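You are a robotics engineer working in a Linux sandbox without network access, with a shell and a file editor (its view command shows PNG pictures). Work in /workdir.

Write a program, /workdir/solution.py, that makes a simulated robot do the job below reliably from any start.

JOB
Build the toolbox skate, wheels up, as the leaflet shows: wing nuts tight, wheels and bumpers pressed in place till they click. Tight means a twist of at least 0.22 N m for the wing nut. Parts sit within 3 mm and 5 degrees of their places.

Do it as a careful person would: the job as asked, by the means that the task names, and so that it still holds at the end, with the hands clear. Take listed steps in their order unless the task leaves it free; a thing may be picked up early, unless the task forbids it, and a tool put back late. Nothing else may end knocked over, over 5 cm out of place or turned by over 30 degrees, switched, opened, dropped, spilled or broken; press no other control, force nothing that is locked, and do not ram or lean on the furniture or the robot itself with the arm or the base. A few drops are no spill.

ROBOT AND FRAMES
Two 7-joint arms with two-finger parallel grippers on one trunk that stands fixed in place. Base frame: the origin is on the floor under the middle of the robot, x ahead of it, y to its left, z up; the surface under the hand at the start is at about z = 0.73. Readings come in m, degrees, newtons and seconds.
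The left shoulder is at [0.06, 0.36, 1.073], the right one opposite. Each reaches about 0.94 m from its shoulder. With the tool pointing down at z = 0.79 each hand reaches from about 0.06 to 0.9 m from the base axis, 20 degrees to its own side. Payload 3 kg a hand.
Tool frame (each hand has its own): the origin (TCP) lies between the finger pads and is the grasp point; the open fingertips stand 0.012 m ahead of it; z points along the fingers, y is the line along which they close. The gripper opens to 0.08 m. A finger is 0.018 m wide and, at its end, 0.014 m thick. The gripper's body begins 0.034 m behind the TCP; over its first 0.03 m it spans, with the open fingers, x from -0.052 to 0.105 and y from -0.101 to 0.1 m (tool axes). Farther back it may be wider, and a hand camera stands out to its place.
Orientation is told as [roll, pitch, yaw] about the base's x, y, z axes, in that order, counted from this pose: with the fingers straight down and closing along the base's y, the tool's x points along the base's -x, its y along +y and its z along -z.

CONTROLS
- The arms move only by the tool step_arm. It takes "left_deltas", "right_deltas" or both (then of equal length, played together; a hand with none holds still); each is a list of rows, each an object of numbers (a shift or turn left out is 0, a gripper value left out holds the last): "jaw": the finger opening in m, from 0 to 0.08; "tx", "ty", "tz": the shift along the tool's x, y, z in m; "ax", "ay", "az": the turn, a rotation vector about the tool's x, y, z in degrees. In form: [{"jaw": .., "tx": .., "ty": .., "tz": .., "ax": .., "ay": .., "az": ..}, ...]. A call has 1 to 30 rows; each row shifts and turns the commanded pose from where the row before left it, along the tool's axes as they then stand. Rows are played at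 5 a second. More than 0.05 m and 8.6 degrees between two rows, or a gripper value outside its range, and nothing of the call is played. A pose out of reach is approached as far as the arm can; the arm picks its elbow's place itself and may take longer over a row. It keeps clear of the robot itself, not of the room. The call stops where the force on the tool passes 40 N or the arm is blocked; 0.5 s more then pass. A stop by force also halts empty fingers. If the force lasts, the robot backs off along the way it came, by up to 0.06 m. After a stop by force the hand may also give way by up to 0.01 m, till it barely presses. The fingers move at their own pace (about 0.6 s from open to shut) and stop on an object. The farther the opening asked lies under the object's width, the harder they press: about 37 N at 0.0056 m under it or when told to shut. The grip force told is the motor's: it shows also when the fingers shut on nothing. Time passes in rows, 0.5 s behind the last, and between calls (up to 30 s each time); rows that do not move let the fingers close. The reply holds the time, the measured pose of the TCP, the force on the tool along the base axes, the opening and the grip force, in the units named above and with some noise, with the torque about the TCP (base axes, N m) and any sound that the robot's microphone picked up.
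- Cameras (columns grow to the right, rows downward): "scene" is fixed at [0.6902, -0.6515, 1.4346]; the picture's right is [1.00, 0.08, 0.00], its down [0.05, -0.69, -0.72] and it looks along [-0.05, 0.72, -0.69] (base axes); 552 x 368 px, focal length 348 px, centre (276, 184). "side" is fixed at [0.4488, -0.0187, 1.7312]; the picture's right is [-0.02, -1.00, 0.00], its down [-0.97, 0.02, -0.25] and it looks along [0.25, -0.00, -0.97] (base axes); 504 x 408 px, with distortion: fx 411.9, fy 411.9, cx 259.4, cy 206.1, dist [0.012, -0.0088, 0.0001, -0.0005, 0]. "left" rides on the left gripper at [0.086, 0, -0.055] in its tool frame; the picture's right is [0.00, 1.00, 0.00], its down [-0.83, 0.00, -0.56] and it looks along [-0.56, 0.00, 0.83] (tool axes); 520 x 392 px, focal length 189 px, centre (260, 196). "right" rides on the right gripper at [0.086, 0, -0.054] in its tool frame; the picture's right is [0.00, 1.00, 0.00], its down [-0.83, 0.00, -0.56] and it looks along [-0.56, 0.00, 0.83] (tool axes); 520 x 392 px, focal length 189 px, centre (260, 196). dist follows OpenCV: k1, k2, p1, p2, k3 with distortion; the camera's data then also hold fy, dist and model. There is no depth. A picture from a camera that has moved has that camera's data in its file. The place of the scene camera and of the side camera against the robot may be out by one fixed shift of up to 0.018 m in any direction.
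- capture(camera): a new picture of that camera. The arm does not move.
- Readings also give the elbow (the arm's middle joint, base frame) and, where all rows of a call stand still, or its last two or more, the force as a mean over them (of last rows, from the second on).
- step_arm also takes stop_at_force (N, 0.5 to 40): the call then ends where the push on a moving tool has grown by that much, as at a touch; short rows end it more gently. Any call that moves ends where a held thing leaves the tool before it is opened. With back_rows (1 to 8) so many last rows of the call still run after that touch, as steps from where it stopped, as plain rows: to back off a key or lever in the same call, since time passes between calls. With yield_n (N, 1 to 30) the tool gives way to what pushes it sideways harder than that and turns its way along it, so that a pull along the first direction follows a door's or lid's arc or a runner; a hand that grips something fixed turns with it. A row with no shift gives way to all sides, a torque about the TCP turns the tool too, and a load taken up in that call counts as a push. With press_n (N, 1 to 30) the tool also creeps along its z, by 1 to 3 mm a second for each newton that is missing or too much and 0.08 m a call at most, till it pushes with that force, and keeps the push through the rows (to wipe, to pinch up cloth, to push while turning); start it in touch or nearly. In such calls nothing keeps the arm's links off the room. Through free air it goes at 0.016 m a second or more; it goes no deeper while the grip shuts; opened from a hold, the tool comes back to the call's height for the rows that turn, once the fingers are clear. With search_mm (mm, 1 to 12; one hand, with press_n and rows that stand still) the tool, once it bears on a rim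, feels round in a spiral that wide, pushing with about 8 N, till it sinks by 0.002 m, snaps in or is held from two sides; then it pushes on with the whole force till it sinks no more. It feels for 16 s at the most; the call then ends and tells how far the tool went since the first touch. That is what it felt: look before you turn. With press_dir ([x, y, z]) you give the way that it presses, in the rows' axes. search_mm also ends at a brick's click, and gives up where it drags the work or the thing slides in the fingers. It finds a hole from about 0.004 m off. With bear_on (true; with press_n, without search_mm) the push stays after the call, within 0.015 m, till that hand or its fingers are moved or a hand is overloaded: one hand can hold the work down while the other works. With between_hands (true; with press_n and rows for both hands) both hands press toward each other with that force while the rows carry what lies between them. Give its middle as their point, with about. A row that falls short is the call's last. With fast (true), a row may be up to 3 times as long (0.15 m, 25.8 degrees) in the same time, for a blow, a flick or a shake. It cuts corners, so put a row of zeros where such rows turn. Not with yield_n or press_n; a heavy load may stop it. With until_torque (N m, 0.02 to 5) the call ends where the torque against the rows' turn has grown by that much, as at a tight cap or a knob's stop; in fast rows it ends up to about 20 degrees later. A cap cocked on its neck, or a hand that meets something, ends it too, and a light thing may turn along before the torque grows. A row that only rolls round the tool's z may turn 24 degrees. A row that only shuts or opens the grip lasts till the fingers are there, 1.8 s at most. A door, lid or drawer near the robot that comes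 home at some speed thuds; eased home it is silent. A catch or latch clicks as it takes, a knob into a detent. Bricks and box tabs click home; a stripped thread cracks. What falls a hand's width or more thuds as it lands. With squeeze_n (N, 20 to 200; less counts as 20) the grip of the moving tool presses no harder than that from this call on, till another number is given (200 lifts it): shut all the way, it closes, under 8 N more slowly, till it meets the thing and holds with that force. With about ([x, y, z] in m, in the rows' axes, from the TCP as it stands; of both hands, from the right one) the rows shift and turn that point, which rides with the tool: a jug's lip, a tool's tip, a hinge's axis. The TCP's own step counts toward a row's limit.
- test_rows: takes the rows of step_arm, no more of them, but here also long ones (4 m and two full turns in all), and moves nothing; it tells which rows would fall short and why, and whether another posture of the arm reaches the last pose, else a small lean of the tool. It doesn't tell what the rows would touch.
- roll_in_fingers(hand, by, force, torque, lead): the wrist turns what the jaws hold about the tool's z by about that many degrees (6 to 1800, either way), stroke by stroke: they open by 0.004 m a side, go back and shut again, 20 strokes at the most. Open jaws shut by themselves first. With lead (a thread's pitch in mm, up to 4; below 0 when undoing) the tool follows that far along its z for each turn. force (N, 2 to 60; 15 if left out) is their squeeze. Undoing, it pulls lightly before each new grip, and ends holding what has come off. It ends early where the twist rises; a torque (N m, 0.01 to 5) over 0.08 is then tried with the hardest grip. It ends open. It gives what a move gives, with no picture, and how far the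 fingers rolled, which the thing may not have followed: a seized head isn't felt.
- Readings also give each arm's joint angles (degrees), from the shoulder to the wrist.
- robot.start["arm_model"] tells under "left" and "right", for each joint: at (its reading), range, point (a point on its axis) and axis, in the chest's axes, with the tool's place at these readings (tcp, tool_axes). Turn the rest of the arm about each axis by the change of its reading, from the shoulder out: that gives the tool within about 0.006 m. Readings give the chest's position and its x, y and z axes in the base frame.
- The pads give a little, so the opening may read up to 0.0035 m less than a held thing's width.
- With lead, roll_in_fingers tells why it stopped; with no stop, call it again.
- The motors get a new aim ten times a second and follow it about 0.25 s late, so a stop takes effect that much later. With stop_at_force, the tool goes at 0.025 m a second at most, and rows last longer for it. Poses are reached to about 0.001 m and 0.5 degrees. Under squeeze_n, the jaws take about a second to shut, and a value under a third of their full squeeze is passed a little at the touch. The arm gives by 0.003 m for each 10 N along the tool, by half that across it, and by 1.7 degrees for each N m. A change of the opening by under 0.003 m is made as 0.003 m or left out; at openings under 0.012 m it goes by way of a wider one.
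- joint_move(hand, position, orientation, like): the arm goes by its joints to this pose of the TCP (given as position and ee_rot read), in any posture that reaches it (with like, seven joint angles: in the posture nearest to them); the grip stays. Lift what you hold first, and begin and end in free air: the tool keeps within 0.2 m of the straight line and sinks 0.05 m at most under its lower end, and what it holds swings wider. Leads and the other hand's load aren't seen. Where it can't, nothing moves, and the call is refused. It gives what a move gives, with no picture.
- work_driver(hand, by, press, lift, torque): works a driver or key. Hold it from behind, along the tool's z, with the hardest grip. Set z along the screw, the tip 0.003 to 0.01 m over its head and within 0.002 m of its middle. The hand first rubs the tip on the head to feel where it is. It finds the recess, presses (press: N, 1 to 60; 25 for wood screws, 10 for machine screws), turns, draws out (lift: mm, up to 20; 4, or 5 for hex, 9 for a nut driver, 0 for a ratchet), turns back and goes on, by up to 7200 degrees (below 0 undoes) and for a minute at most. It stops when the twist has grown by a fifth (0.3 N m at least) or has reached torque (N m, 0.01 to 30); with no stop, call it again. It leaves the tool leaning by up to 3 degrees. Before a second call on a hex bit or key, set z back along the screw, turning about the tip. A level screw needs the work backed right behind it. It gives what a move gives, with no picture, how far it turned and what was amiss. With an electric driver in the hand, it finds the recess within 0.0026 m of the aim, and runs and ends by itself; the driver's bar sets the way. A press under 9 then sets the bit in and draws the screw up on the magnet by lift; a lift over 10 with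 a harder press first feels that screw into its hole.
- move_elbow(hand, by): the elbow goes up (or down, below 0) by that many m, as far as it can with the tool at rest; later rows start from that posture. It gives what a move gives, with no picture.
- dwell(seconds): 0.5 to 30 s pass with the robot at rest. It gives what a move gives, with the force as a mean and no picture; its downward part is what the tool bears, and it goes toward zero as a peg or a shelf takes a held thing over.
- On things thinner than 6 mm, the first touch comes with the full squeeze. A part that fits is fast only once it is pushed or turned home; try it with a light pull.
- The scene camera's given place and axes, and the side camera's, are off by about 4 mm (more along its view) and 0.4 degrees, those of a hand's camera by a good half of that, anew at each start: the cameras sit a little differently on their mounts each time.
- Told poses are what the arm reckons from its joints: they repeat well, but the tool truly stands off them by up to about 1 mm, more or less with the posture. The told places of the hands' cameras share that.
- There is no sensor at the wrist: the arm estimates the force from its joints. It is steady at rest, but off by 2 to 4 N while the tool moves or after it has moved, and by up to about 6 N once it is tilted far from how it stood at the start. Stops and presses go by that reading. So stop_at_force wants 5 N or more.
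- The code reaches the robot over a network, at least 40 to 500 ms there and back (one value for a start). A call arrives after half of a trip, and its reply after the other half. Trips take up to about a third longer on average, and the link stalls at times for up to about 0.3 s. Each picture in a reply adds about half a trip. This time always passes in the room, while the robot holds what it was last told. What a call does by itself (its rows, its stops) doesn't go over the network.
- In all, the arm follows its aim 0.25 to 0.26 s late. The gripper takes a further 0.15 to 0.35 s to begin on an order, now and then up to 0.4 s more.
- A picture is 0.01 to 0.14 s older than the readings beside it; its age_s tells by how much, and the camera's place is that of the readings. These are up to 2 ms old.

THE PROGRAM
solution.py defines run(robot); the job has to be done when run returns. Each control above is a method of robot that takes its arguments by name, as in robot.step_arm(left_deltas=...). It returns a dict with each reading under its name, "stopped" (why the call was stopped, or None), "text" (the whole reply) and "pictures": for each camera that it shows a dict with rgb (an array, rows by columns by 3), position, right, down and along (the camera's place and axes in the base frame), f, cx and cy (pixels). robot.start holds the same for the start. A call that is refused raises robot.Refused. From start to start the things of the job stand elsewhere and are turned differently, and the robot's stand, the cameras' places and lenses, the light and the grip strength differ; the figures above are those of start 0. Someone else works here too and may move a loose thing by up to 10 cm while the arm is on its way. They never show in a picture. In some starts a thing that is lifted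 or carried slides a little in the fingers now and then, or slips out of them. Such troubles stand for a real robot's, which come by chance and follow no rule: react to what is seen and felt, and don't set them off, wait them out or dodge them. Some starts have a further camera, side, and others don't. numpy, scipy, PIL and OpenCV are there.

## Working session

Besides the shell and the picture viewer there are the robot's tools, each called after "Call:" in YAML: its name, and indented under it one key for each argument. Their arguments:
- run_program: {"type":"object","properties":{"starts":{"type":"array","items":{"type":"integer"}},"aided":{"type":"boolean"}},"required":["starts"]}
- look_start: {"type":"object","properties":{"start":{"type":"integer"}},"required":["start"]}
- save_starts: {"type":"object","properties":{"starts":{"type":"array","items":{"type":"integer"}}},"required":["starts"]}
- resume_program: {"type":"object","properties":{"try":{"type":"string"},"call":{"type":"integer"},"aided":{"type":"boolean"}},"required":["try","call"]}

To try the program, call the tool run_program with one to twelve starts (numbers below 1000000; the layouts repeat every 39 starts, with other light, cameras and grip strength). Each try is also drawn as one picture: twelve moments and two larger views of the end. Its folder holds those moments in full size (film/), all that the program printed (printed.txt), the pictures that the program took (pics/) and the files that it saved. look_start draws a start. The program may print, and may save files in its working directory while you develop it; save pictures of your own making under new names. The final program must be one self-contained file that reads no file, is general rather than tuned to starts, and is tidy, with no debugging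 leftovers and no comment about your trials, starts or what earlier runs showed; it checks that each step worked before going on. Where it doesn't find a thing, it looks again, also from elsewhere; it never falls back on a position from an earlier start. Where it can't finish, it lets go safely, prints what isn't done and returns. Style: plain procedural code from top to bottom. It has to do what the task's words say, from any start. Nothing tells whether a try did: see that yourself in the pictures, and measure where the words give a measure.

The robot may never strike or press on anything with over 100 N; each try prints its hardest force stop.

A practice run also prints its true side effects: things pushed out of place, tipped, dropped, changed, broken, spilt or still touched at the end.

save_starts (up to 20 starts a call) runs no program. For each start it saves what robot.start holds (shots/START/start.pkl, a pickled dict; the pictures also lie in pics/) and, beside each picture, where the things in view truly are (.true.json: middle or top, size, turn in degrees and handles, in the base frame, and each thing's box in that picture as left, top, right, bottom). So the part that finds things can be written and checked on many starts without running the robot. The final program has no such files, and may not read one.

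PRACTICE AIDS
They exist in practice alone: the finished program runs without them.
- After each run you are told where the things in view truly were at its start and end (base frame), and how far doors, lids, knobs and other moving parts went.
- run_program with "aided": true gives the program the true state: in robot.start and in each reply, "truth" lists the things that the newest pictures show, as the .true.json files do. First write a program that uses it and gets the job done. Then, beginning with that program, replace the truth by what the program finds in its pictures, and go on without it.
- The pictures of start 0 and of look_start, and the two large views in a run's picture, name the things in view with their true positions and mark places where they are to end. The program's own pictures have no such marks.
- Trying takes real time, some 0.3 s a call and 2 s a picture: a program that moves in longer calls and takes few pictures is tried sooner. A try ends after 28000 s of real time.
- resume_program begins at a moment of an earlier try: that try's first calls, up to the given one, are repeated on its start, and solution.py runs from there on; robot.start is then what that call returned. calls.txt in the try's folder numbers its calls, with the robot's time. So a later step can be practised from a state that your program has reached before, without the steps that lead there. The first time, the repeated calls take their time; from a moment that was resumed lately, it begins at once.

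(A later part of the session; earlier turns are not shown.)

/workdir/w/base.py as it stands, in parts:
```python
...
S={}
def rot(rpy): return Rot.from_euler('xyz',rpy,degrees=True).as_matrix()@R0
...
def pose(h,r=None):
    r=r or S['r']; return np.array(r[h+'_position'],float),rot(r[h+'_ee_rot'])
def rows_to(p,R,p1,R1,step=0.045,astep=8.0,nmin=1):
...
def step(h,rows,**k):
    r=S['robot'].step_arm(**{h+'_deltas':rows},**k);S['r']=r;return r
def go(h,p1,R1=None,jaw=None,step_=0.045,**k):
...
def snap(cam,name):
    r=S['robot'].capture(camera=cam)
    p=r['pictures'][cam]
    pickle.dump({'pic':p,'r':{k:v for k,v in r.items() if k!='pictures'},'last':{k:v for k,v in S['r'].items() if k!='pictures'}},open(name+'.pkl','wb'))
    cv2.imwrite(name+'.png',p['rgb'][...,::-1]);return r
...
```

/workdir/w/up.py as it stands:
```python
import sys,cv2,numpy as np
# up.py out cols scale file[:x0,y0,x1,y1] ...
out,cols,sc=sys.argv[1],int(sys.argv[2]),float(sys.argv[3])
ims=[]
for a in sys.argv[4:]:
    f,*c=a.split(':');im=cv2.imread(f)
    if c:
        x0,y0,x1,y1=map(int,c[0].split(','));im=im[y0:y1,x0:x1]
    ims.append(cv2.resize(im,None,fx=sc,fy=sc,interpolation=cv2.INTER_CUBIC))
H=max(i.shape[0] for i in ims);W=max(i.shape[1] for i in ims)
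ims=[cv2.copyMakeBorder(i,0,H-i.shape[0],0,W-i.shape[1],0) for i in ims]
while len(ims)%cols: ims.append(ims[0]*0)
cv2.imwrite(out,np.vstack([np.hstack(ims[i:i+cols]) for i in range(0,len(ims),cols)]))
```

View /workdir/w/m.png

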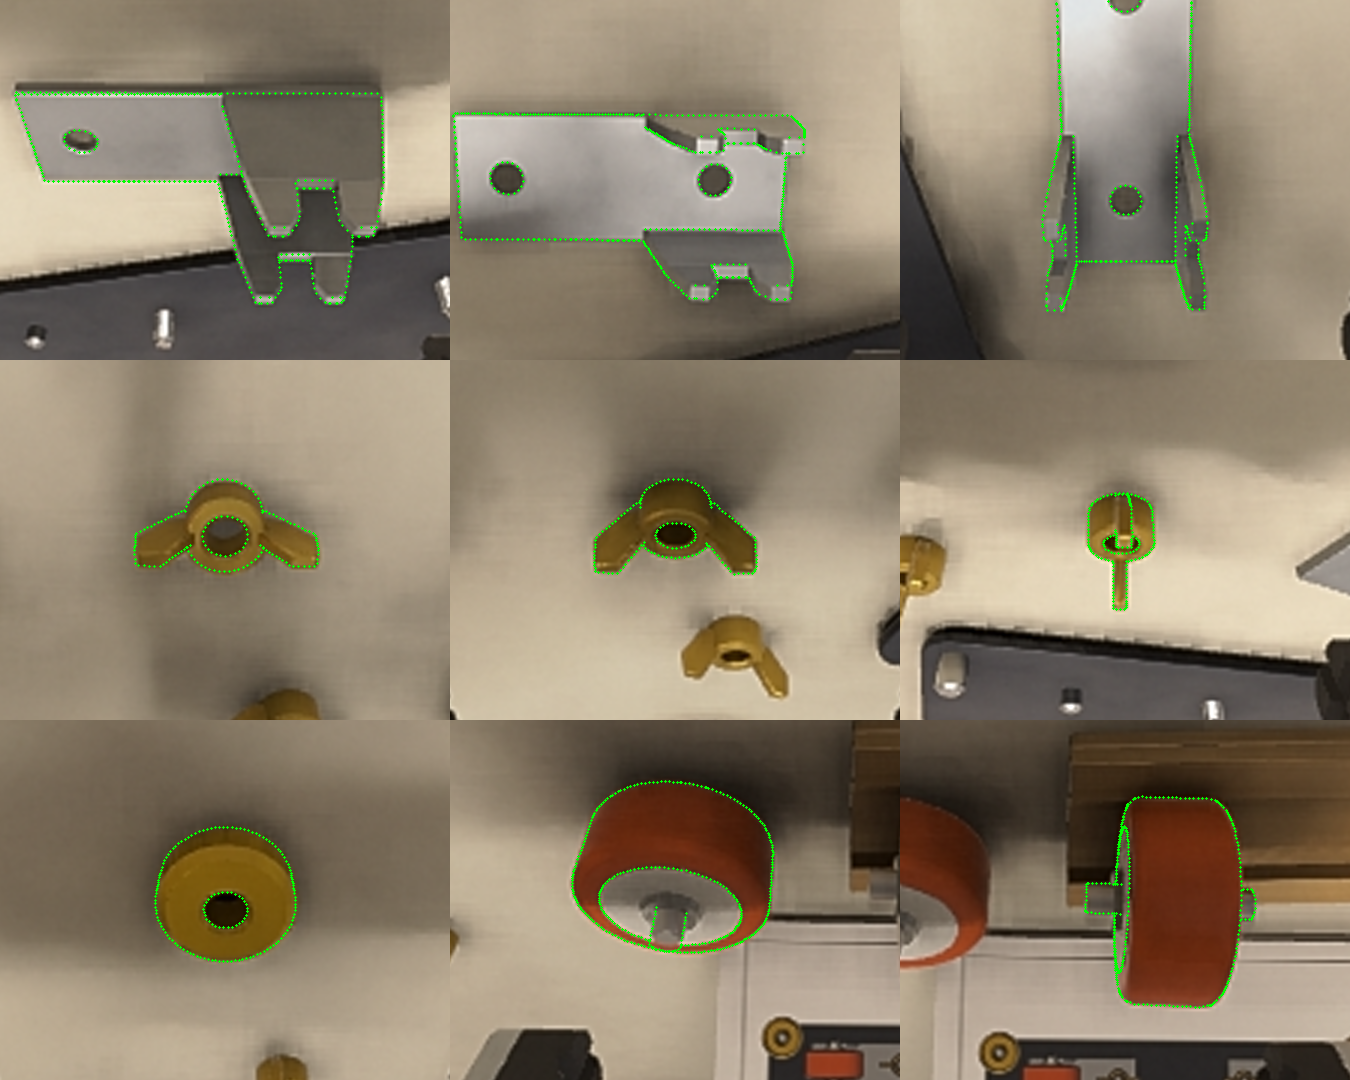

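```bash
cd /workdir; cat >> w/base.py <<'E'
def show(t,h,r=None):
    r=r or S['r']
    ex={k:v for k,v in r.items() if k not in('text','pictures','truth','time_s','stopped') and not k.startswith(('left_','right_','chest')) and 'joints allow' not in k}
    print(t,r['time_s'],r[h+'_position'],r[h+'_ee_rot'],'F',r[h+'_force'],'T',r[h+'_torque'],'w',r[h+'_gripper_width'],r[h+'_finger_force'],r['stopped'] or '',ex or '')
def fine(h,p,R,n=2):
    for i in range(n): go(h,p,R)
E
cat w/base.py > solution.py; cat >> solution.py <<'E'
def run(robot):
    S['robot']=robot;S['r']=robot.start
    go('left',[0.4,0.5,1.05])
    h='right'
    fp=np.array([0.5150,0.0498,0.73]);R=rot([0,0,74.8])
    go(h,fp+[0,0,.09],R,jaw=0.05);show('go',h)
    for i in range(3): step(h,[{}]);show('zero',h)
    for i in range(4): step(h,[dict(tx=.0003)]);show('small',h)
    for i in range(3): go(h,fp+[0,0,.09],R);show('again',h)
    fine(h,fp+[0,0,.024],R);show('down',h)
    step(h,[dict(jaw=0.0)],squeeze_n=40);show('grip',h)
    go(h,fp+[0,0,.07],R);show('lift',h);snap(h,'hold0')
    tp=np.array([0.6456-.041,0.0396+.113,0.7374]);R=rot([0,0,90])
    fine(h,tp+[0,0,.024+.025],R);show('over',h);snap(h,'hold1')
    step(h,[{},{},{}]);show('rest',h)
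    step(h,[dict(tz=.003)]*10,stop_at_force=8);show('touch',h);snap(h,'hold2')
    step(h,[{},{},{}]);show('rest',h)
    step(h,[dict(jaw=0.05)]);show('open',h)
    go(h,tp+[0,0,.1]);snap(h,'hold3')
    np_=np.array([0.4993,-0.0807,0.73]);R=rot([0,0,12.6])
    go(h,np_+[0,0,.1],R,jaw=0.035)
    fine(h,np_+[0,0,.0145],R);show('down',h)
    step(h,[dict(jaw=0.0)],squeeze_n=30);show('grip',h)
    go(h,np_+[0,0,.08],R);show('lift',h);snap(h,'nut0')
    tp=np.array([0.6456-.041,0.0396+.055,0.7404]);R=rot([0,0,90])
    go(h,tp+[0,0,.08],R)
    fine(h,tp+[0,0,.0145+.018],R);show('over',h);snap(h,'nut1')
    step(h,[dict(tz=.002)]*10,stop_at_force=6);show('touch',h);snap(h,'nut2')
    step(h,[{},{},{}]);show('rest',h)
    for i in range(3):
        step(h,[dict(az=15)]*3,press_n=6);show('turn',h)
    snap(h,'nut3')
    for i in range(4):
        r=robot.roll_in_fingers(hand=h,by=720,lead=1.25,torque=0.3);S['r']=r;show('roll',h);snap(h,f'nut{4+i}')
        if 'truth' in r: print([t for t in r['truth'] if t['name']=='wing nut' and abs(t['centre'][0]-.605)<.02])
    print(r['text'])
E
```

```text
(no output)
```

Call:
run_program:
  starts: [0]
  aided: true

```text
start 0: the program ran to its end; ended at 290 s after 52 calls; force stops 0; side effects: none; picture: runs/005_start0/film.png
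truly, at the start (base frame, m): wheel fork middle [0.817, 0.33, 0.751], turned 14.0 degrees; wheel fork middle [0.508, 0.025, 0.751], turned -15.0 degrees; wheel fork middle [0.571, 0.301, 0.751], turned 173.0 degrees; wheel fork middle [0.653, 0.303, 0.751], turned 26.0 degrees; wing nut middle [0.529, -0.132, 0.739], turned -15.0 degrees; wing nut middle [0.891, -0.244, 0.739], turned 138.0 degrees; wing nut middle [0.499, -0.08, 0.739], turned -167.0 degrees; wing nut middle [0.756, -0.184, 0.739], turned 133.0 degrees; skate wheel middle [0.786, 0.222, 0.75], turned 73.0 degrees; skate wheel middle [0.819, 0.072, 0.76], turned -89.0 degrees; skate wheel middle [0.829, -0.137, 0.75], turned -110.0 degrees; skate wheel middle [0.821, -0.068, 0.76], turned -89.0 degrees; corner bumper middle [0.728, -0.335, 0.737], turned -17.0 degrees; corner bumper middle [0.425, -0.099, 0.737], turned 170.0 degrees; corner bumper middle [0.543, -0.222, 0.737], turned 166.0 degrees; corner bumper middle [0.793, -0.243, 0.737], turned -131.0 degrees
truly, at the end (base frame, m): wheel fork middle [0.817, 0.33, 0.751], turned 14.0 degrees; wheel fork middle [0.603, 0.127, 0.759], turned 1.0 degrees; wheel fork middle [0.571, 0.301, 0.751], turned 173.0 degrees; wheel fork middle [0.653, 0.303, 0.751], turned 26.0 degrees; wing nut middle [0.529, -0.132, 0.739], turned -15.0 degrees; wing nut middle [0.891, -0.244, 0.739], turned 138.0 degrees; wing nut middle [0.603, 0.095, 0.751], turned -111.0 degrees; wing nut middle [0.756, -0.184, 0.739], turned 133.0 degrees; skate wheel middle [0.786, 0.222, 0.75], turned 73.0 degrees; skate wheel middle [0.819, 0.072, 0.76], turned -89.0 degrees; skate wheel middle [0.829, -0.137, 0.75], turned -110.0 degrees; skate wheel middle [0.821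, -0.068, 0.76], turned -89.0 degrees; corner bumper middle [0.728, -0.335, 0.737], turned -17.0 degrees; corner bumper middle [0.425, -0.099, 0.737], turned 170.0 degrees; corner bumper middle [0.543, -0.222, 0.737], turned 166.0 degrees; corner bumper middle [0.793, -0.243, 0.737], turned -131.0 degrees
rest 59.1 [0.6045, 0.0946, 0.764] [0.2, 0.0, 90.2] F [1.6, 0.4, -0.8] T [0.01, 0.27, 0.21] w 0.0161 27.6  
turn 60.6 [0.6047, 0.0955, 0.7628] [0.0, 0.0, 45.5] F [-0.7, 2.1, 4.8] T [-0.14, 0.16, 0.23] w 0.0151 24.9  
turn 62.2 [0.6048, 0.0952, 0.7626] [0.1, -0.1, 0.3] F [-0.3, 0.7, 4.7] T [-0.17, 0.2, 0.26] w 0.0151 25.2  
turn 63.8 [0.6047, 0.095, 0.7623] [0.0, -0.1, -44.6] F [-2.1, -2.0, 6.2] T [-0.11, 0.31, 0.15] w 0.0151 25.1  
roll 124.2 [0.6047, 0.095, 0.7598] [0.3, 0.5, -44.4] F [1.3, -0.4, 0.0] T [0.0, 0.24, 0.08] w 0.0449 0.2  {'fingers rolled': 720.0, 'strokes': 5}
[{'name': 'wing nut', 'centre': [0.604, 0.095, 0.756], 'size': [0.036, 0.017, 0.019], 'yaw': 166.0, 'tilt': 0, 'foot_top_z': [0.747, 0.766]}]
roll 194.0 [0.6051, 0.0944, 0.7566] [0.4, -0.1, -35.3] F [1.4, -0.4, -2.0] T [0.02, 0.1, 0.11] w 0.0454 0.1  {'fingers rolled': 720.0, 'strokes': 7}
[{'name': 'wing nut', 'centre': [0.604, 0.095, 0.754], 'size': [0.036, 0.017, 0.019], 'yaw': -12.0, 'tilt': 0, 'foot_top_z': [0.745, 0.764]}]
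roll 256.3 [0.6039, 0.0954, 0.7547] [0.1, -0.3, -35.9] F [-1.4, 0.6, 1.4] T [0.04, -0.13, 0.04] w 0.0454 0.0  {'fingers rolled': 720.0, 'strokes': 5}
[{'name': 'wing nut', 'centre': [0.604, 0.095, 0.752], 'size': [0.036, 0.017, 0.019], 'yaw': -11.0, 'tilt': 0, 'foot_top_z': [0.742, 0.761]}]
roll 289.3 [0.6034, 0.0951, 0.7549] [0.0, -0.4, 90.3] F [1.9, 2.8, -1.8] T [-0.33, 0.23, 0.0] w 0.0454 0.1 the twist at the wrist rose to the torque asked for {'fingers rolled': 108.0, 'strokes': 3}
[{'name': 'wing nut', 'centre': [0.603, 0.095, 0.751], 'size': [0.036, 0.017, 0.019], 'yaw': -111.0, 'tilt': 0, 'foot_top_z': [0.742, 0.761]}]
time_s: 289.3
left_position: [0.4016, 0.4998, 1.0501]
left_ee_rot: [0.0, 0.0, 0.0]
left_force: [0.5, 0.1, -0.3]
left_mean force: [0.58, -0.01, -0.09]
left_torque: [0.09, -0.1, -0.06]
left_gripper_width: 0.08
left_finger_force: 0.0
left_joint angles: [-7.7, -31.4, -14.0, 151.9, -8.4, 59.1, -15.3]
left_elbow: [-0.038, 0.367, 1.384]
right_position: [0.6034, 0.0951, 0.7549]
right_ee_rot: [0.0, -0.4, 90.3]
right_force: [1.9, 2.8, -1.8]
right_mean force: [2.05, 2.8, -1.77]
right_torque: [-0.33, 0.23, 0.0]
right_gripper_width: 0.0454
right_finger_force: 0.1
right_joint angles: [25.2, 55.6, 17.9, 84.2, -21.3, 43.3, -38.9]
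right_elbow: [0.3251, -0.207, 1.1871]
chest position: [0.0, 0.0, 1.073]
chest axes: [[1.0, 0.0, 0.0], [0.0, 1.0, 0.0], [0.0, 0.0, 1.0]]
fingers rolled: 108.0
strokes: 3
stopped: the twist at the wrist rose to the torque asked for
```

```bash
cd /workdir/runs/005_start0; head -30 printed.txt | cut -c1-200; python3 ../../w/up.py ../../w/m.png 4 2 $(for f in hold0 hold1 hold2 hold3 nut0 nut1 nut2 nut7; do echo $f.png:160,90,360,340; done)
```

```text
go 6.7 [0.5156, 0.0495, 0.8215] [0.0, 0.2, 74.7] F [2.5, -1.6, -3.1] T [0.14, 0.25, 0.04] w 0.0499 0.1  
zero 8.6 [0.5152, 0.0504, 0.8201] [0.0, 0.2, 74.7] F [2.6, -1.8, -3.0] T [0.27, 0.21, 0.06] w 0.0499 0.0  
zero 9.8 [0.5153, 0.0503, 0.8203] [0.0, 0.2, 74.7] F [2.5, -1.6, -3.1] T [0.25, 0.2, 0.06] w 0.0499 0.0  
zero 10.9 [0.5153, 0.0503, 0.8203] [0.0, 0.2, 74.7] F [2.6, -1.7, -3.1] T [0.25, 0.21, 0.07] w 0.0499 0.1  
small 12.0 [0.5153, 0.0503, 0.8203] [0.0, 0.2, 74.7] F [2.7, -1.7, -3.1] T [0.26, 0.21, 0.07] w 0.0499 0.0  
small 13.1 [0.5154, 0.0493, 0.8202] [0.0, 0.2, 74.7] F [2.7, -1.0, -2.8] T [0.23, 0.25, 0.13] w 0.0499 0.0  
small 14.2 [0.5154, 0.0494, 0.8202] [0.0, 0.2, 74.7] F [2.6, -0.9, -2.8] T [0.23, 0.24, 0.13] w 0.0499 0.0  
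small 15.4 [0.5154, 0.0494, 0.8202] [0.0, 0.2, 74.7] F [2.5, -1.2, -2.9] T [0.26, 0.24, 0.13] w 0.0499 0.0  
again 16.4 [0.5146, 0.0492, 0.8205] [0.1, -0.3, 74.7] F [1.8, 0.3, -2.8] T [0.14, 0.1, 0.11] w 0.0499 0.0  
again 17.6 [0.5151, 0.0502, 0.8201] [0.0, 0.3, 75.2] F [1.2, 1.3, -0.2] T [-0.05, -0.01, 0.16] w 0.0499 0.1  
again 18.8 [0.5151, 0.05, 0.82] [0.1, -0.3, 74.7] F [1.7, 1.7, 0.5] T [-0.13, 0.1, 0.1] w 0.0499 0.0  
down 21.3 [0.5151, 0.0492, 0.7538] [-0.1, 0.2, 74.7] F [2.0, -0.9, -2.3] T [0.01, 0.13, 0.13] w 0.0499 0.0  
grip 23.3 [0.5156, 0.0494, 0.7534] [0.1, -0.2, 74.7] F [1.8, 0.6, -1.4] T [-0.01, 0.15, 0.08] w 0.036 36.7  
lift 24.9 [0.5148, 0.0497, 0.8006] [-0.1, 0.1, 74.7] F [1.2, -0.6, -2.2] T [0.03, 0.24, 0.0] w 0.036 36.7  
over 28.5 [0.6049, 0.1525, 0.7864] [0.1, 0.1, 90.2] F [0.7, 0.2, -2.5] T [-0.01, 0.1, 0.09] w 0.036 36.9  
rest 30.7 [0.6048, 0.1526, 0.7868] [0.1, 0.1, 90.2] F [0.6, 0.3, -2.5] T [-0.02, 0.1, 0.09] w 0.036 37.0  
touch 33.8 [0.6047, 0.1526, 0.7616] [0.1, -0.4, 90.1] F [2.2, -0.2, -2.9] T [0.08, 0.24, 0.14] w 0.036 36.7 stopped in row 10 (right hand): the force on the tool changed by as much as was asked; the c
rest 35.9 [0.6048, 0.1525, 0.7616] [0.1, -0.4, 90.1] F [2.9, -0.4, -2.7] T [0.08, 0.23, 0.12] w 0.036 36.9  
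open 37.4 [0.6048, 0.1525, 0.7616] [0.1, -0.4, 90.1] F [2.7, 0.1, -2.8] T [0.06, 0.25, 0.11] w 0.0499 0.1  
down 45.0 [0.4995, -0.0809, 0.7441] [-0.1, -0.2, 12.5] F [1.6, -1.3, -0.3] T [0.17, 0.15, -0.01] w 0.0349 0.1  
grip 46.9 [0.4995, -0.081, 0.7442] [-0.1, -0.2, 12.5] F [1.5, -1.3, -0.2] T [0.15, 0.15, -0.01] w 0.0161 27.9  
lift 48.2 [0.4995, -0.0809, 0.8093] [0.0, 0.3, 13.0] F [1.2, -2.4, -3.6] T [0.13, 0.16, 0.06] w 0.0166 29.3  
over 54.2 [0.605, 0.0944, 0.7729] [0.2, 0.0, 90.2] F [1.8, 1.1, -1.5] T [-0.15, 0.36, 0.17] w 0.0161 28.2  
touch 57.0 [0.6045, 0.0946, 0.764] [0.2, 0.0, 90.2] F [2.0, 0.3, -1.1] T [0.03, 0.28, 0.21] w 0.0161 27.9 stopped in row 6 (right hand): the force on the tool changed by as much as was asked; the comm
rest 59.1 [0.6045, 0.0946, 0.764] [0.2, 0.0, 90.2] F [1.6, 0.4, -0.8] T [0.01, 0.27, 0.21] w 0.0161 27.6  
turn 60.6 [0.6047, 0.0955, 0.7628] [0.0, 0.0, 45.5] F [-0.7, 2.1, 4.8] T [-0.14, 0.16, 0.23] w 0.0151 24.9  
turn 62.2 [0.6048, 0.0952, 0.7626] [0.1, -0.1, 0.3] F [-0.3, 0.7, 4.7] T [-0.17, 0.2, 0.26] w 0.0151 25.2  
turn 63.8 [0.6047, 0.095, 0.7623] [0.0, -0.1, -44.6] F [-2.1, -2.0, 6.2] T [-0.11, 0.31, 0.15] w 0.0151 25.1  
roll 124.2 [0.6047, 0.095, 0.7598] [0.3, 0.5, -44.4] F [1.3, -0.4, 0.0] T [0.0, 0.24, 0.08] w 0.0449 0.2  {'fingers rolled': 720.0, 'strokes': 5}
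[{'name': 'wing nut', 'centre': [0.604, 0.095, 0.756], 'size': [0.036, 0.017, 0.019], 'yaw': 166.0, 'tilt': 0, 'foot_top_z': [0.747, 0.766]}]
```

View /workdir/w/m.png

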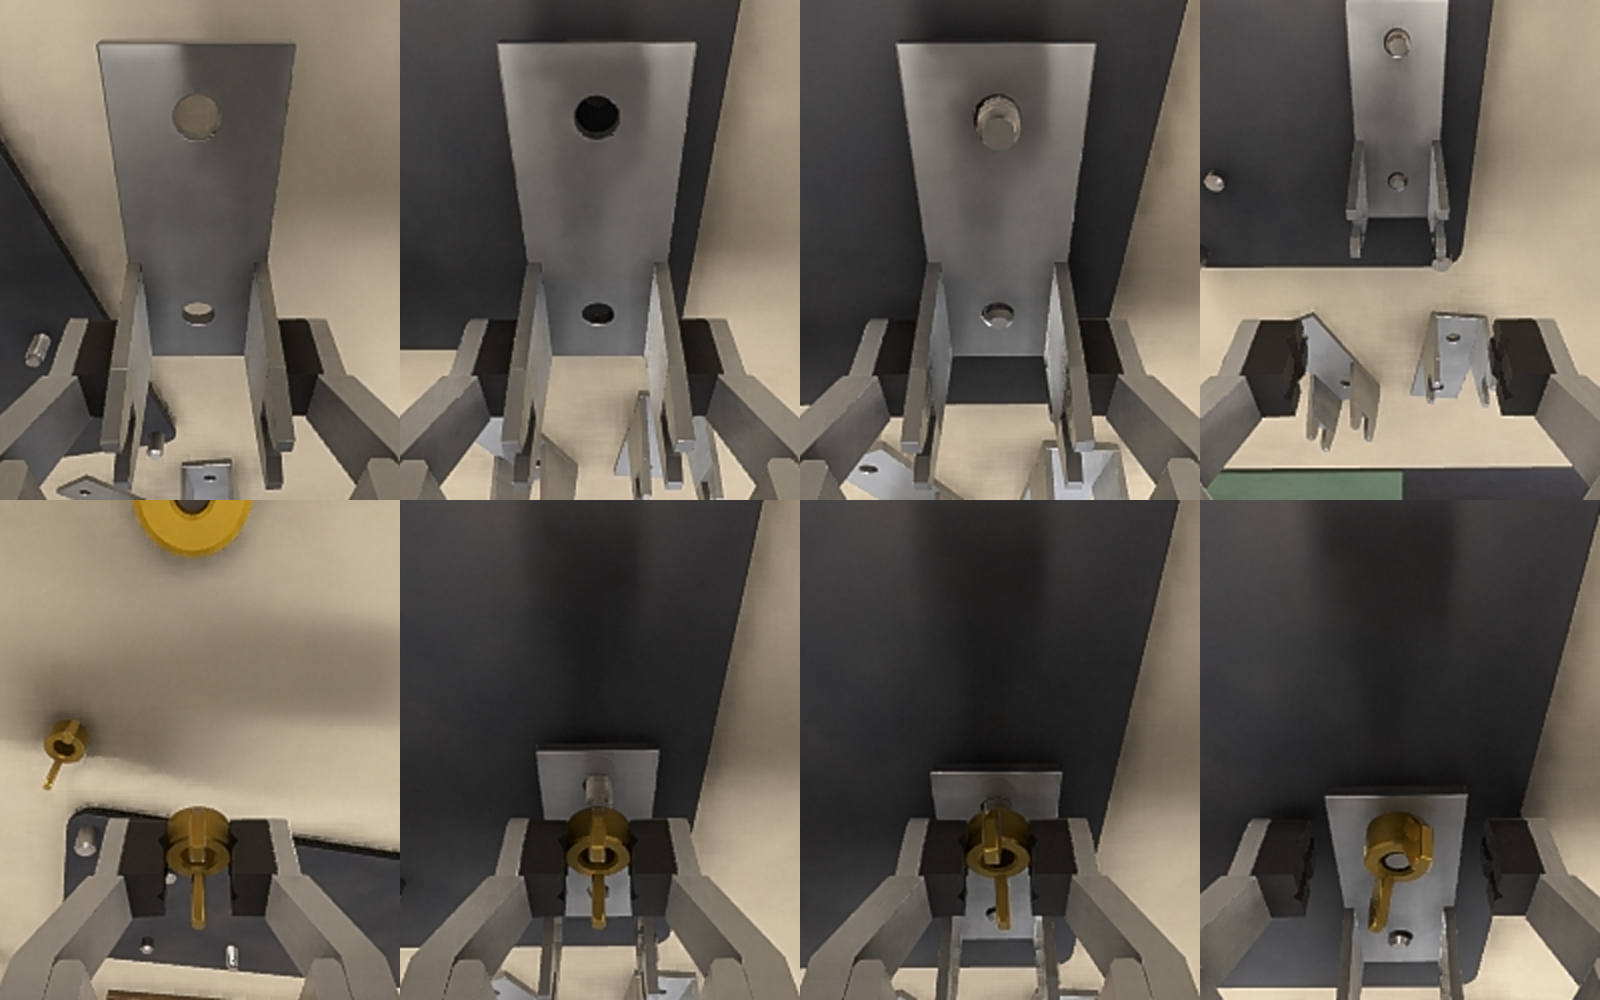

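```bash
cd /workdir; ls -l --time-style=full-iso runs/005_start0/{solution.py,hold0.png,nut3.png,nut4.png,nut7.png,film.png}; tail -3 runs/005_start0/calls.txt; cat w/base.py > solution.py; cat >> solution.py <<'E'
def run(robot):
    S['robot']=robot;S['r']=robot.step_arm(right_deltas=[{}])
    h='right'
    go(h,[0.6037,0.095,0.7555],rot([0,0,69]));show('al',h)
    step(h,[dict(jaw=0.0)],squeeze_n=200);show('grip',h)
    for i in range(14):
        r=step(h,[dict(az=3),{},{}]);print(i,r['right_ee_rot'][2],r['right_torque'][2],r['right_gripper_width'],r['right_finger_force'],r['stopped'],[k for k in r if 'sound' in k or 'hear' in k])
    snap(h,'a');print(S['r']['text'][-400:])
    for i in range(24):
        r=step(h,[dict(az=5),{},{}]);print(i,r['right_ee_rot'][2],r['right_torque'][2],r['right_gripper_width'],r['right_finger_force'],r['stopped'],[(k,r[k]) for k in r if 'sound' in k or 'hear' in k])
    r=snap(h,'b');print([t for t in r['truth'] if t['name']=='wing nut' and abs(t['centre'][0]-.605)<.02])
E
```

```text
-rw-r--r-- 1 agent agent 1393990 1970-01-01 00:00:00.000000000 +0000 runs/005_start0/film.png
-rw-r--r-- 1 agent agent  221770 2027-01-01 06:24:00.942170030 +0000 runs/005_start0/hold0.png
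-rw-r--r-- 1 agent agent  232723 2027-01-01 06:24:43.482172064 +0000 runs/005_start0/nut3.png
-rw-r--r-- 1 agent agent  227305 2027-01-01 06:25:39.902174761 +0000 runs/005_start0/nut4.png
-rw-r--r-- 1 agent agent  203709 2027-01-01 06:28:53.370184010 +0000 runs/005_start0/nut7.png
-rw-r--r-- 1 agent agent    4544 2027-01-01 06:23:43.252764712 +0000 runs/005_start0/solution.py
50 256.7 s capture
51 289.3 s roll_in_fingers
52 289.7 s capture
```

Call:
resume_program:
  try: "005_start0"
  call: 52
  aided: true

```text
start 0: the program ran to its end; ended at 354 s after 43 calls; force stops 0; side effects: skate nut3 is still touched; picture: runs/006_start0/film.png
truly, at the start (base frame, m): wheel fork middle [0.817, 0.33, 0.751], turned 14.0 degrees; wheel fork middle [0.508, 0.025, 0.751], turned -15.0 degrees; wheel fork middle [0.571, 0.301, 0.751], turned 173.0 degrees; wheel fork middle [0.653, 0.303, 0.751], turned 26.0 degrees; wing nut middle [0.529, -0.132, 0.739], turned -15.0 degrees; wing nut middle [0.891, -0.244, 0.739], turned 138.0 degrees; wing nut middle [0.499, -0.08, 0.739], turned -167.0 degrees; wing nut middle [0.756, -0.184, 0.739], turned 133.0 degrees; skate wheel middle [0.786, 0.222, 0.75], turned 73.0 degrees; skate wheel middle [0.819, 0.072, 0.76], turned -89.0 degrees; skate wheel middle [0.829, -0.137, 0.75], turned -110.0 degrees; skate wheel middle [0.821, -0.068, 0.76], turned -89.0 degrees; corner bumper middle [0.728, -0.335, 0.737], turned -17.0 degrees; corner bumper middle [0.425, -0.099, 0.737], turned 170.0 degrees; corner bumper middle [0.543, -0.222, 0.737], turned 166.0 degrees; corner bumper middle [0.793, -0.243, 0.737], turned -131.0 degrees
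truly, at the end (base frame, m): wheel fork middle [0.817, 0.33, 0.751], turned 14.0 degrees; wheel fork middle [0.612, 0.125, 0.759], turned -11.0 degrees; wheel fork middle [0.571, 0.301, 0.751], turned 173.0 degrees; wheel fork middle [0.653, 0.303, 0.751], turned 26.0 degrees; wing nut middle [0.529, -0.132, 0.739], turned -15.0 degrees; wing nut middle [0.891, -0.244, 0.739], turned 138.0 degrees; wing nut middle [0.605, 0.094, 0.751], turned 151.0 degrees; wing nut middle [0.756, -0.184, 0.739], turned 133.0 degrees; skate wheel middle [0.786, 0.222, 0.75], turned 73.0 degrees; skate wheel middle [0.819, 0.072, 0.76], turned -89.0 degrees; skate wheel middle [0.829, -0.137, 0.75], turned -110.0 degrees; skate wheel middle [0.821, -0.068, 0.76], turned -89.0 degrees; corner bumper middle [0.728, -0.335, 0.737], turned -17.0 degrees; corner bumper middle [0.425, -0.099, 0.737], turned 170.0 degrees; corner bumper middle [0.543, -0.222, 0.737], turned 166.0 degrees; corner bumper middle [0.793, -0.243, 0.737], turned -131.0 degrees
al 292.5 [0.6041, 0.0952, 0.7557] [0.0, -0.1, 68.9] F [0.7, 1.0, -1.9] T [-0.14, 0.08, -0.03] w 0.0454 0.0  
grip 294.8 [0.6037, 0.0952, 0.7556] [0.0, -0.1, 69.1] F [-1.1, 2.1, -1.4] T [-0.19, 0.15, -0.04] w 0.0161 36.8  
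0 66.0 -0.03 0.0161 36.6 None []
1 63.1 0.04 0.0159 36.9 None []
2 60.0 0.03 0.0158 36.8 None []
3 56.7 0.0 0.0156 36.9 None []
4 53.7 0.03 0.0154 37.2 None []
5 50.6 -0.09 0.0151 37.0 None []
6 48.0 0.11 0.0151 36.5 None []
7 45.2 0.3 0.0151 37.1 None []
8 42.6 0.45 0.0151 36.9 None []
9 39.3 0.39 0.0153 37.0 None []
10 36.5 0.4 0.0156 36.9 None []
11 33.6 0.51 0.0159 37.1 None []
12 31.0 0.68 0.0161 37.1 None []
13 28.1 0.68 0.0162 36.9 None []
 -1.9, 0.7]
right_mean force: [2.32, -0.31, -0.11]
right_torque: [0.29, 0.32, 0.68]
right_gripper_width: 0.0162
right_finger_force: 36.9
right_joint angles: [34.5, 53.9, 6.6, 84.6, -7.9, 41.9, 16.1]
right_elbow: [0.3049, -0.1799, 1.1929]
right joints allow a turn about the tool's z of: [130.0, -250.0]
chest position: [0.0, 0.0, 1.073]
chest axes: [[1.0, 0.0, 0.0], [0.0, 1.0, 0.0], [0.0, 0.0, 1.0]]
0 23.3 0.7 0.0162 37.3 None []
1 18.3 0.8 0.0163 36.8 None []
2 13.6 1.04 0.0165 36.8 None []
3 8.6 1.04 0.0166 37.4 None []
4 3.8 1.21 0.0166 36.7 None []
5 -1.0 1.19 0.0169 37.3 None []
6 -6.0 1.25 0.0174 37.5 None []
7 -10.8 1.38 0.0181 37.0 None []
8 -15.8 1.41 0.0187 36.9 None []
9 -20.5 1.45 0.0195 36.8 None []
10 -25.5 1.62 0.0203 36.7 None []
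11 -30.4 1.53 0.0208 36.8 None []
12 -35.5 1.54 0.0217 36.8 None []
13 -40.2 1.64 0.0225 37.1 None []
14 -45.1 1.73 0.0229 36.8 None []
15 -50.2 1.81 0.0236 36.4 None []
16 -55.0 1.71 0.0241 36.9 None []
17 -59.8 1.86 0.0244 37.2 None []
18 -65.2 1.88 0.0253 37.3 None []
19 -70.1 1.78 0.026 37.7 None []
20 -75.1 1.77 0.0267 37.0 None []
21 -80.1 1.68 0.0271 36.7 None []
22 -86.9 0.7 0.0232 37.4 None []
23 -92.2 0.68 0.0237 36.9 None []
[{'name': 'wing nut', 'centre': [0.605, 0.094, 0.751], 'size': [0.036, 0.017, 0.019], 'yaw': 151.0, 'tilt': 0, 'foot_top_z': [0.742, 0.761]}]
```

```bash
cd /workdir; cat >> w/base.py <<'E'
def tru(name,near,cam='scene'):
    r=S['robot'].capture(camera=cam)
    print('   truth',[(t['centre'],t['yaw'],t['tilt']) for t in r['truth'] if name in t['name'] and np.linalg.norm(np.array(t['centre'][:2])-near[:2])<.08])
E
cat w/base.py > solution.py; cat >> solution.py <<'E'
def run(robot):
    S['robot']=robot;S['r']=robot.step_arm(right_deltas=[{}])
    h='right'
    go(h,[0.6037,0.095,0.86])
    c=np.array([0.8211,-0.068,0.760]);R=rot([0,-20,1])
    go(h,c+[-.02,0,.1],R,jaw=0.045)
    fine(h,c-0.021*R[:,2],R);show('at',h)
    step(h,[dict(jaw=0.0)],squeeze_n=200);show('grip',h)
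    go(h,c+[-.02,0,.09]);snap(h,'w0')
    t=np.array([0.6037,0.1526,0.738+.0345]);R=rot([0,0,90])
    go(h,t+[0,0,.08],R);fine(h,t+[0,0,.021+.014],R);snap(h,'w1');tru('skate',t,h)
    for i in range(17):
        step(h,[dict(tz=.001),{},{}]);show('in',h)
    snap(h,'w2');tru('skate',t,h)
    step(h,[dict(jaw=0.04)]);go(h,t+[0,0,.1]);snap(h,'w3');tru('skate',t,h)
    c=np.array([0.829,-0.1375,0.750]);R=rot([0,0,90])
    go(h,c+[-.03,0,.1],R,jaw=0.066);go(h,c+[0,0,.05],R);fine(h,c+[0,0,.002],R);show('at',h)
    step(h,[dict(jaw=0.0)]);show('grip',h)
    go(h,c+[0,0,.05]);snap(h,'w4')
    c=np.array([0.62,-0.35,0.750])
    go(h,c+[0,0,.05]);go(h,c+[0,0,.006]);step(h,[dict(tz=.001)]*8,stop_at_force=5);show('set',h)
    step(h,[dict(jaw=0.066)]);go(h,c+[0,0,.06]);tru('skate',c,h)
    R=rot([0,50,90]);go(h,c+[0,0,.06],R);snap(h,'w5');fine(h,c,R);show('at',h);print(S['r'][h+'_joint angles'])
    step(h,[dict(jaw=0.0)]);show('grip',h)
    go(h,c+[0,0,.04]);snap(h,'w6')
    R=rot([0,-40,90]);go(h,c+[0,0,.04],R);snap(h,'w7');tru('skate',c,h);go(h,c+[0,0,.009],R)
    p,_=pose(h);step(h,rows_to(p,R,p-[0,0,.008],R,.001),stop_at_force=5);show('set',h);print(S['r'][h+'_joint angles'])
    step(h,[dict(jaw=0.066)]);tru('skate',c,h);go(h,c+[0,0,.07]);tru('skate',c,h);go(h,c+[0,0,.07],rot([0,0,90]));tru('skate',c,h);snap(h,'w8')
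    robot.dwell(seconds=8);tru('skate',c,h)
    c=np.array([0.543,-0.222,0.730]);R=rot([0,0,90])
    go(h,c+[0,0,.1],R,jaw=.05);fine(h,c+[0,0,.0145],R);step(h,[dict(jaw=0.0)]);show('grip',h)
    go(h,c+[0,0,.09]);snap(h,'b0')
    t=np.array([0.6447-.063,0.0396+.158,0.738]);R=rot([0,0,105])
    go(h,t+[0,0,.09],R);fine(h,t+[0,0,.0145+.016],R);snap(h,'b1');tru('bumper',t,h)
    for i in range(21):
        step(h,[dict(tz=.001),{},{}]);show('in',h)
        if S['r']['stopped']: break
    snap(h,'b2');step(h,[dict(jaw=0.045)]);go(h,t+[0,0,.1]);snap(h,'b3');tru('bumper',t,h)
E
```

```text
(no output)
```

Call:
resume_program:
  try: "005_start0"
  call: 52
  aided: true

```text
start 0: the program ran to its end; ended at 452 s after 107 calls; force stops 1, the hardest at 40 N; side effects: none; picture: runs/007_start0/film.png
truly, at the start (base frame, m): wheel fork middle [0.817, 0.33, 0.751], turned 14.0 degrees; wheel fork middle [0.508, 0.025, 0.751], turned -15.0 degrees; wheel fork middle [0.571, 0.301, 0.751], turned 173.0 degrees; wheel fork middle [0.653, 0.303, 0.751], turned 26.0 degrees; wing nut middle [0.529, -0.132, 0.739], turned -15.0 degrees; wing nut middle [0.891, -0.244, 0.739], turned 138.0 degrees; wing nut middle [0.499, -0.08, 0.739], turned -167.0 degrees; wing nut middle [0.756, -0.184, 0.739], turned 133.0 degrees; skate wheel middle [0.786, 0.222, 0.75], turned 73.0 degrees; skate wheel middle [0.819, 0.072, 0.76], turned -89.0 degrees; skate wheel middle [0.829, -0.137, 0.75], turned -110.0 degrees; skate wheel middle [0.821, -0.068, 0.76], turned -89.0 degrees; corner bumper middle [0.728, -0.335, 0.737], turned -17.0 degrees; corner bumper middle [0.425, -0.099, 0.737], turned 170.0 degrees; corner bumper middle [0.543, -0.222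, 0.737], turned 166.0 degrees; corner bumper middle [0.793, -0.243, 0.737], turned -131.0 degrees
truly, at the end (base frame, m): wheel fork middle [0.817, 0.33, 0.751], turned 14.0 degrees; wheel fork middle [0.603, 0.127, 0.759], turned 1.0 degrees; wheel fork middle [0.571, 0.301, 0.751], turned 173.0 degrees; wheel fork middle [0.653, 0.303, 0.751], turned 26.0 degrees; wing nut middle [0.529, -0.132, 0.739], turned -15.0 degrees; wing nut middle [0.891, -0.244, 0.739], turned 138.0 degrees; wing nut middle [0.603, 0.095, 0.751], turned -111.0 degrees; wing nut middle [0.756, -0.184, 0.739], turned 133.0 degrees; skate wheel middle [0.786, 0.222, 0.75], turned 73.0 degrees; skate wheel middle [0.819, 0.072, 0.76], turned -89.0 degrees; skate wheel middle [0.838, -0.195, 0.749], turned 107.0 degrees; skate wheel middle [0.603, 0.154, 0.773], turned 1.0 degrees; corner bumper middle [0.728, -0.335, 0.737], turned -17.0 degrees; corner bumper middle [0.425, -0.099, 0.737], turned 170.0 degrees; corner bumper middle [0.581, 0.198, 0.746], turned -180.0 degrees; corner bumper middle [0.793, -0.243, 0.737], turned -131.0 degrees
tops so far': '1, the hardest at 40 N'}
in 423.5 [0.582, 0.197, 0.7632] [0.2, 0.0, 104.9] F [0.6, 0.7, 0.7] T [-0.04, 0.26, 0.23] w 0.0278 37.1  {'stops so far': '1, the hardest at 40 N'}
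in 425.1 [0.5818, 0.197, 0.7629] [0.2, 0.0, 104.9] F [0.4, 0.7, 1.1] T [-0.03, 0.24, 0.22] w 0.0278 36.4  {'stops so far': '1, the hardest at 40 N'}
in 426.7 [0.5817, 0.1972, 0.7629] [0.2, 0.0, 104.9] F [-0.5, 0.0, 2.9] T [-0.05, 0.27, 0.23] w 0.0278 37.0  {'stops so far': '1, the hardest at 40 N'}
in 428.3 [0.5812, 0.1972, 0.7624] [0.2, 0.0, 104.9] F [-1.4, -0.9, 4.4] T [-0.05, 0.29, 0.23] w 0.0279 37.3  {'stops so far': '1, the hardest at 40 N'}
in 429.8 [0.5809, 0.1975, 0.762] [0.3, 0.0, 104.9] F [-3.3, -2.1, 5.9] T [-0.07, 0.3, 0.22] w 0.0281 37.1  {'stops so far': '1, the hardest at 40 N'}
in 431.3 [0.5812, 0.1975, 0.7574] [0.3, 0.1, 105.0] F [1.0, 2.0, -0.9] T [-0.16, 0.42, 0.19] w 0.0315 36.9  {'stops so far': '1, the hardest at 40 N'}
in 432.8 [0.5813, 0.1976, 0.7573] [0.3, 0.0, 104.9] F [-1.7, 0.4, 0.5] T [-0.19, 0.42, 0.19] w 0.0323 36.9  {'stops so far': '1, the hardest at 40 N'}
in 434.3 [0.5813, 0.1977, 0.7571] [0.3, 0.0, 104.9] F [-1.8, 0.0, 0.9] T [-0.18, 0.43, 0.19] w 0.0323 37.5  {'stops so far': '1, the hardest at 40 N'}
in 435.8 [0.5815, 0.1977, 0.7566] [0.3, 0.0, 104.9] F [-2.4, -0.7, 2.4] T [-0.19, 0.44, 0.19] w 0.0323 37.0  {'stops so far': '1, the hardest at 40 N'}
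in 437.4 [0.5816, 0.1977, 0.7561] [0.3, 0.0, 104.9] F [-3.1, -1.7, 4.2] T [-0.19, 0.46, 0.2] w 0.0323 37.0  {'stops so far': '1, the hardest at 40 N'}
in 438.9 [0.5814, 0.1977, 0.7556] [0.3, 0.0, 104.9] F [-3.1, -1.5, 4.1] T [-0.2, 0.45, 0.2] w 0.0323 37.3  {'stops so far': '1, the hardest at 40 N'}
in 440.4 [0.5813, 0.1976, 0.7536] [0.1, 0.0, 104.9] F [0.6, 0.4, 2.6] T [-0.06, 0.39, 0.21] w 0.0323 37.1  {'stops so far': '1, the hardest at 40 N'}
in 441.9 [0.5813, 0.1976, 0.7535] [0.1, 0.0, 104.9] F [-0.9, -1.1, 5.3] T [-0.05, 0.38, 0.2] w 0.0323 37.5  {'stops so far': '1, the hardest at 40 N'}
in 443.4 [0.5813, 0.1976, 0.7535] [0.1, -0.1, 104.9] F [-1.7, -2.0, 7.2] T [-0.06, 0.39, 0.2] w 0.0323 37.2  {'stops so far': '1, the hardest at 40 N'}
in 445.0 [0.5813, 0.1977, 0.7535] [0.1, -0.1, 104.9] F [-2.4, -2.8, 8.8] T [-0.06, 0.39, 0.2] w 0.0323 37.1  {'stops so far': '1, the hardest at 40 N'}
in 446.5 [0.5814, 0.1977, 0.7534] [0.1, -0.1, 104.9] F [-3.5, -3.9, 10.8] T [-0.08, 0.41, 0.2] w 0.0323 37.0  {'stops so far': '1, the hardest at 40 N'}
   truth [([0.581, 0.198, 0.746], -180.0, 0)]
```

```bash
cd /workdir/runs/007_start0; sed -E 's/T \[[^]]*\]//' printed.txt | cut -c1-150; python3 ../../w/up.py ../../w/m.png 4 1.6 $(for f in w0 w1 w2 w3 w4 w6 w7 w8 b0 b1 b2 b3; do echo $f.png:140,140,380,360; done)
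```

```text
at 298.5 [0.8138, -0.068, 0.78] [0.0, -20.2, 1.0] F [1.0, 0.9, -1.4]  w 0.0454 0.1  
grip 300.2 [0.8138, -0.0679, 0.7801] [0.0, -20.2, 1.0] F [1.0, 1.0, -1.5]  w 0.0248 37.2  
   truth [([0.603, 0.154, 0.786], -1.0, 20)]
in 311.0 [0.6037, 0.1535, 0.8073] [-0.2, -0.1, 90.2] F [3.1, 0.3, -2.2]  w 0.0248 37.0  
in 312.6 [0.6037, 0.1533, 0.8058] [-0.2, -0.1, 90.2] F [2.7, 0.6, -2.8]  w 0.0248 36.8  
in 314.0 [0.6036, 0.1531, 0.8044] [-0.2, -0.1, 90.2] F [1.9, 0.3, -2.5]  w 0.0248 37.3  
in 315.6 [0.6036, 0.1531, 0.8044] [-0.2, -0.1, 90.2] F [2.1, 0.5, -2.3]  w 0.0248 37.1  
in 317.1 [0.6036, 0.1531, 0.8026] [-0.2, -0.1, 90.2] F [3.0, 0.7, -2.5]  w 0.0248 36.7  
in 318.6 [0.6036, 0.1533, 0.8014] [-0.2, -0.1, 90.2] F [2.4, 0.9, -2.5]  w 0.0248 36.9  
in 320.1 [0.6036, 0.1533, 0.8009] [-0.2, -0.1, 90.2] F [2.8, 0.9, -2.1]  w 0.0248 37.4  
in 321.6 [0.6035, 0.1533, 0.7998] [-0.2, -0.1, 90.2] F [3.1, 1.0, -2.2]  w 0.0248 37.2  
in 323.2 [0.6035, 0.1533, 0.7996] [-0.2, -0.1, 90.3] F [3.0, 0.6, 0.2]  w 0.0248 36.5  
in 324.6 [0.6035, 0.1533, 0.7996] [-0.2, -0.1, 90.3] F [3.0, 0.7, 1.1]  w 0.0248 36.3  
in 326.2 [0.6035, 0.1533, 0.7995] [-0.2, -0.1, 90.4] F [2.2, -0.1, 2.7]  w 0.0248 37.1  
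in 327.9 [0.6035, 0.1533, 0.7995] [-0.2, -0.1, 90.3] F [1.7, -0.6, 4.2]  w 0.0248 36.8  
in 329.4 [0.6035, 0.1533, 0.7995] [-0.1, -0.1, 90.3] F [0.8, -1.5, 6.3]  w 0.0248 37.6  
in 330.9 [0.6035, 0.1533, 0.7995] [-0.1, -0.1, 90.3] F [0.3, -2.2, 7.9]  w 0.0248 37.0  
in 332.5 [0.6036, 0.1533, 0.7994] [-0.1, -0.1, 90.3] F [-0.3, -2.9, 9.7]  w 0.0248 36.7  
in 334.1 [0.6036, 0.1533, 0.7993] [0.0, -0.1, 90.4] F [-0.9, -3.7, 11.4]  w 0.0248 36.8  
in 335.7 [0.6035, 0.1531, 0.7993] [0.0, -0.2, 90.4] F [-1.5, -4.3, 13.2]  w 0.0248 37.2  
   truth [([0.603, 0.154, 0.778], -1.0, 20)]
   truth [([0.602, 0.154, 0.773], 1.0, 27)]
STOP stopped in row 2 (right hand): the force on the tool passed its limit at 40 N (the readings are from after the stop); the commanded pose is now t
at 349.1 [0.8274, -0.1382, 0.7529] [-0.1, -0.1, 90.1] F [0.4, 0.9, -2.0]  w 0.0658 0.1  {'stops so far': '1, the hardest at 40 N'}
grip 351.0 [0.8274, -0.1383, 0.7529] [-0.1, -0.1, 90.1] F [0.3, 0.9, -2.0]  w 0.0 28.5  {'stops so far': '1, the hardest at 40 N'}
set 359.6 [0.6199, -0.3508, 0.748] [0.1, 0.0, 90.1] F [1.6, 1.9, 0.1]  w 0.0 28.6  {'stops so far': '1, the hardest at 40 N'}
   truth []
at 368.9 [0.6194, -0.3502, 0.7496] [0.1, 50.0, 90.0] F [2.3, 0.7, -1.3]  w 0.0661 0.2  {'stops so far': '1, the hardest at 40 N'}
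[36.2, 47.2, -24.7, 110.7, -40.4, 49.4, -40.2]
grip 370.4 [0.6195, -0.3502, 0.7496] [0.1, 50.0, 90.0] F [2.3, 0.7, -1.2]  w 0.0 27.7  {'stops so far': '1, the hardest at 40 N'}
   truth []
set 381.8 [0.6202, -0.351, 0.7542] [0.1, -40.2, 89.9] F [1.2, 1.4, -1.6]  w 0.0 28.3 stopped in row 8 (right hand): the force on the tool changed by a
[-38.9, 45.4, 31.8, 116.0, 28.6, 37.1, -128.4]
   truth []
   truth []
   truth []
   truth []
grip 405.6 [0.5432, -0.2221, 0.7444] [0.1, -0.4, 90.0] F [3.0, 1.3, -0.3]  w 0.0278 36.6  {'stops so far': '1, the hardest at 40 N'}
   truth [([0.582, 0.197, 0.761], -180.0, 0)]
in 416.0 [0.582, 0.1969, 0.7676] [0.2, 0.0, 104.9] F [1.3, 1.2, -1.4]  w 0.0278 36.6  {'stops so far': '1, the hardest at 40 N'}
in 417.5 [0.582, 0.1968, 0.7668] [0.2, 0.0, 104.9] F [1.2, 1.3, -1.4]  w 0.0278 37.1  {'stops so far': '1, the hardest at 40 N'}
in 419.0 [0.582, 0.197, 0.7655] [0.2, 0.0, 104.9] F [1.3, 0.8, -2.2]  w 0.0278 37.0  {'stops so far': '1, the hardest at 40 N'}
in 420.5 [0.5823, 0.197, 0.7645] [0.2, 0.0, 104.9] F [0.8, 1.4, -2.2]  w 0.0278 36.3  {'stops so far': '1, the hardest at 40 N'}
in 422.0 [0.5821, 0.1969, 0.7633] [0.2, 0.0, 104.9] F [1.1, 0.7, -1.5]  w 0.0278 37.4  {'stops so far': '1, the hardest at 40 N'}
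in 423.5 [0.582, 0.197, 0.7632] [0.2, 0.0, 104.9] F [0.6, 0.7, 0.7]  w 0.0278 37.1  {'stops so far': '1, the hardest at 40 N'}
in 425.1 [0.5818, 0.197, 0.7629] [0.2, 0.0, 104.9] F [0.4, 0.7, 1.1]  w 0.0278 36.4  {'stops so far': '1, the hardest at 40 N'}
in 426.7 [0.5817, 0.1972, 0.7629] [0.2, 0.0, 104.9] F [-0.5, 0.0, 2.9]  w 0.0278 37.0  {'stops so far': '1, the hardest at 40 N'}
in 428.3 [0.5812, 0.1972, 0.7624] [0.2, 0.0, 104.9] F [-1.4, -0.9, 4.4]  w 0.0279 37.3  {'stops so far': '1, the hardest at 40 N'}
in 429.8 [0.5809, 0.1975, 0.762] [0.3, 0.0, 104.9] F [-3.3, -2.1, 5.9]  w 0.0281 37.1  {'stops so far': '1, the hardest at 40 N'}
in 431.3 [0.5812, 0.1975, 0.7574] [0.3, 0.1, 105.0] F [1.0, 2.0, -0.9]  w 0.0315 36.9  {'stops so far': '1, the hardest at 40 N'}
in 432.8 [0.5813, 0.1976, 0.7573] [0.3, 0.0, 104.9] F [-1.7, 0.4, 0.5]  w 0.0323 36.9  {'stops so far': '1, the hardest at 40 N'}
in 434.3 [0.5813, 0.1977, 0.7571] [0.3, 0.0, 104.9] F [-1.8, 0.0, 0.9]  w 0.0323 37.5  {'stops so far': '1, the hardest at 40 N'}
in 435.8 [0.5815, 0.1977, 0.7566] [0.3, 0.0, 104.9] F [-2.4, -0.7, 2.4]  w 0.0323 37.0  {'stops so far': '1, the hardest at 40 N'}
in 437.4 [0.5816, 0.1977, 0.7561] [0.3, 0.0, 104.9] F [-3.1, -1.7, 4.2]  w 0.0323 37.0  {'stops so far': '1, the hardest at 40 N'}
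in 438.9 [0.5814, 0.1977, 0.7556] [0.3, 0.0, 104.9] F [-3.1, -1.5, 4.1]  w 0.0323 37.3  {'stops so far': '1, the hardest at 40 N'}
in 440.4 [0.5813, 0.1976, 0.7536] [0.1, 0.0, 104.9] F [0.6, 0.4, 2.6]  w 0.0323 37.1  {'stops so far': '1, the hardest at 40 N'}
in 441.9 [0.5813, 0.1976, 0.7535] [0.1, 0.0, 104.9] F [-0.9, -1.1, 5.3]  w 0.0323 37.5  {'stops so far': '1, the hardest at 40 N'}
in 443.4 [0.5813, 0.1976, 0.7535] [0.1, -0.1, 104.9] F [-1.7, -2.0, 7.2]  w 0.0323 37.2  {'stops so far': '1, the hardest at 40 N'}
in 445.0 [0.5813, 0.1977, 0.7535] [0.1, -0.1, 104.9] F [-2.4, -2.8, 8.8]  w 0.0323 37.1  {'stops so far': '1, the hardest at 40 N'}
in 446.5 [0.5814, 0.1977, 0.7534] [0.1, -0.1, 104.9] F [-3.5, -3.9, 10.8]  w 0.0323 37.0  {'stops so far': '1, the hardest at 40 N'}
   truth [([0.581, 0.198, 0.746], -180.0, 0)]
```

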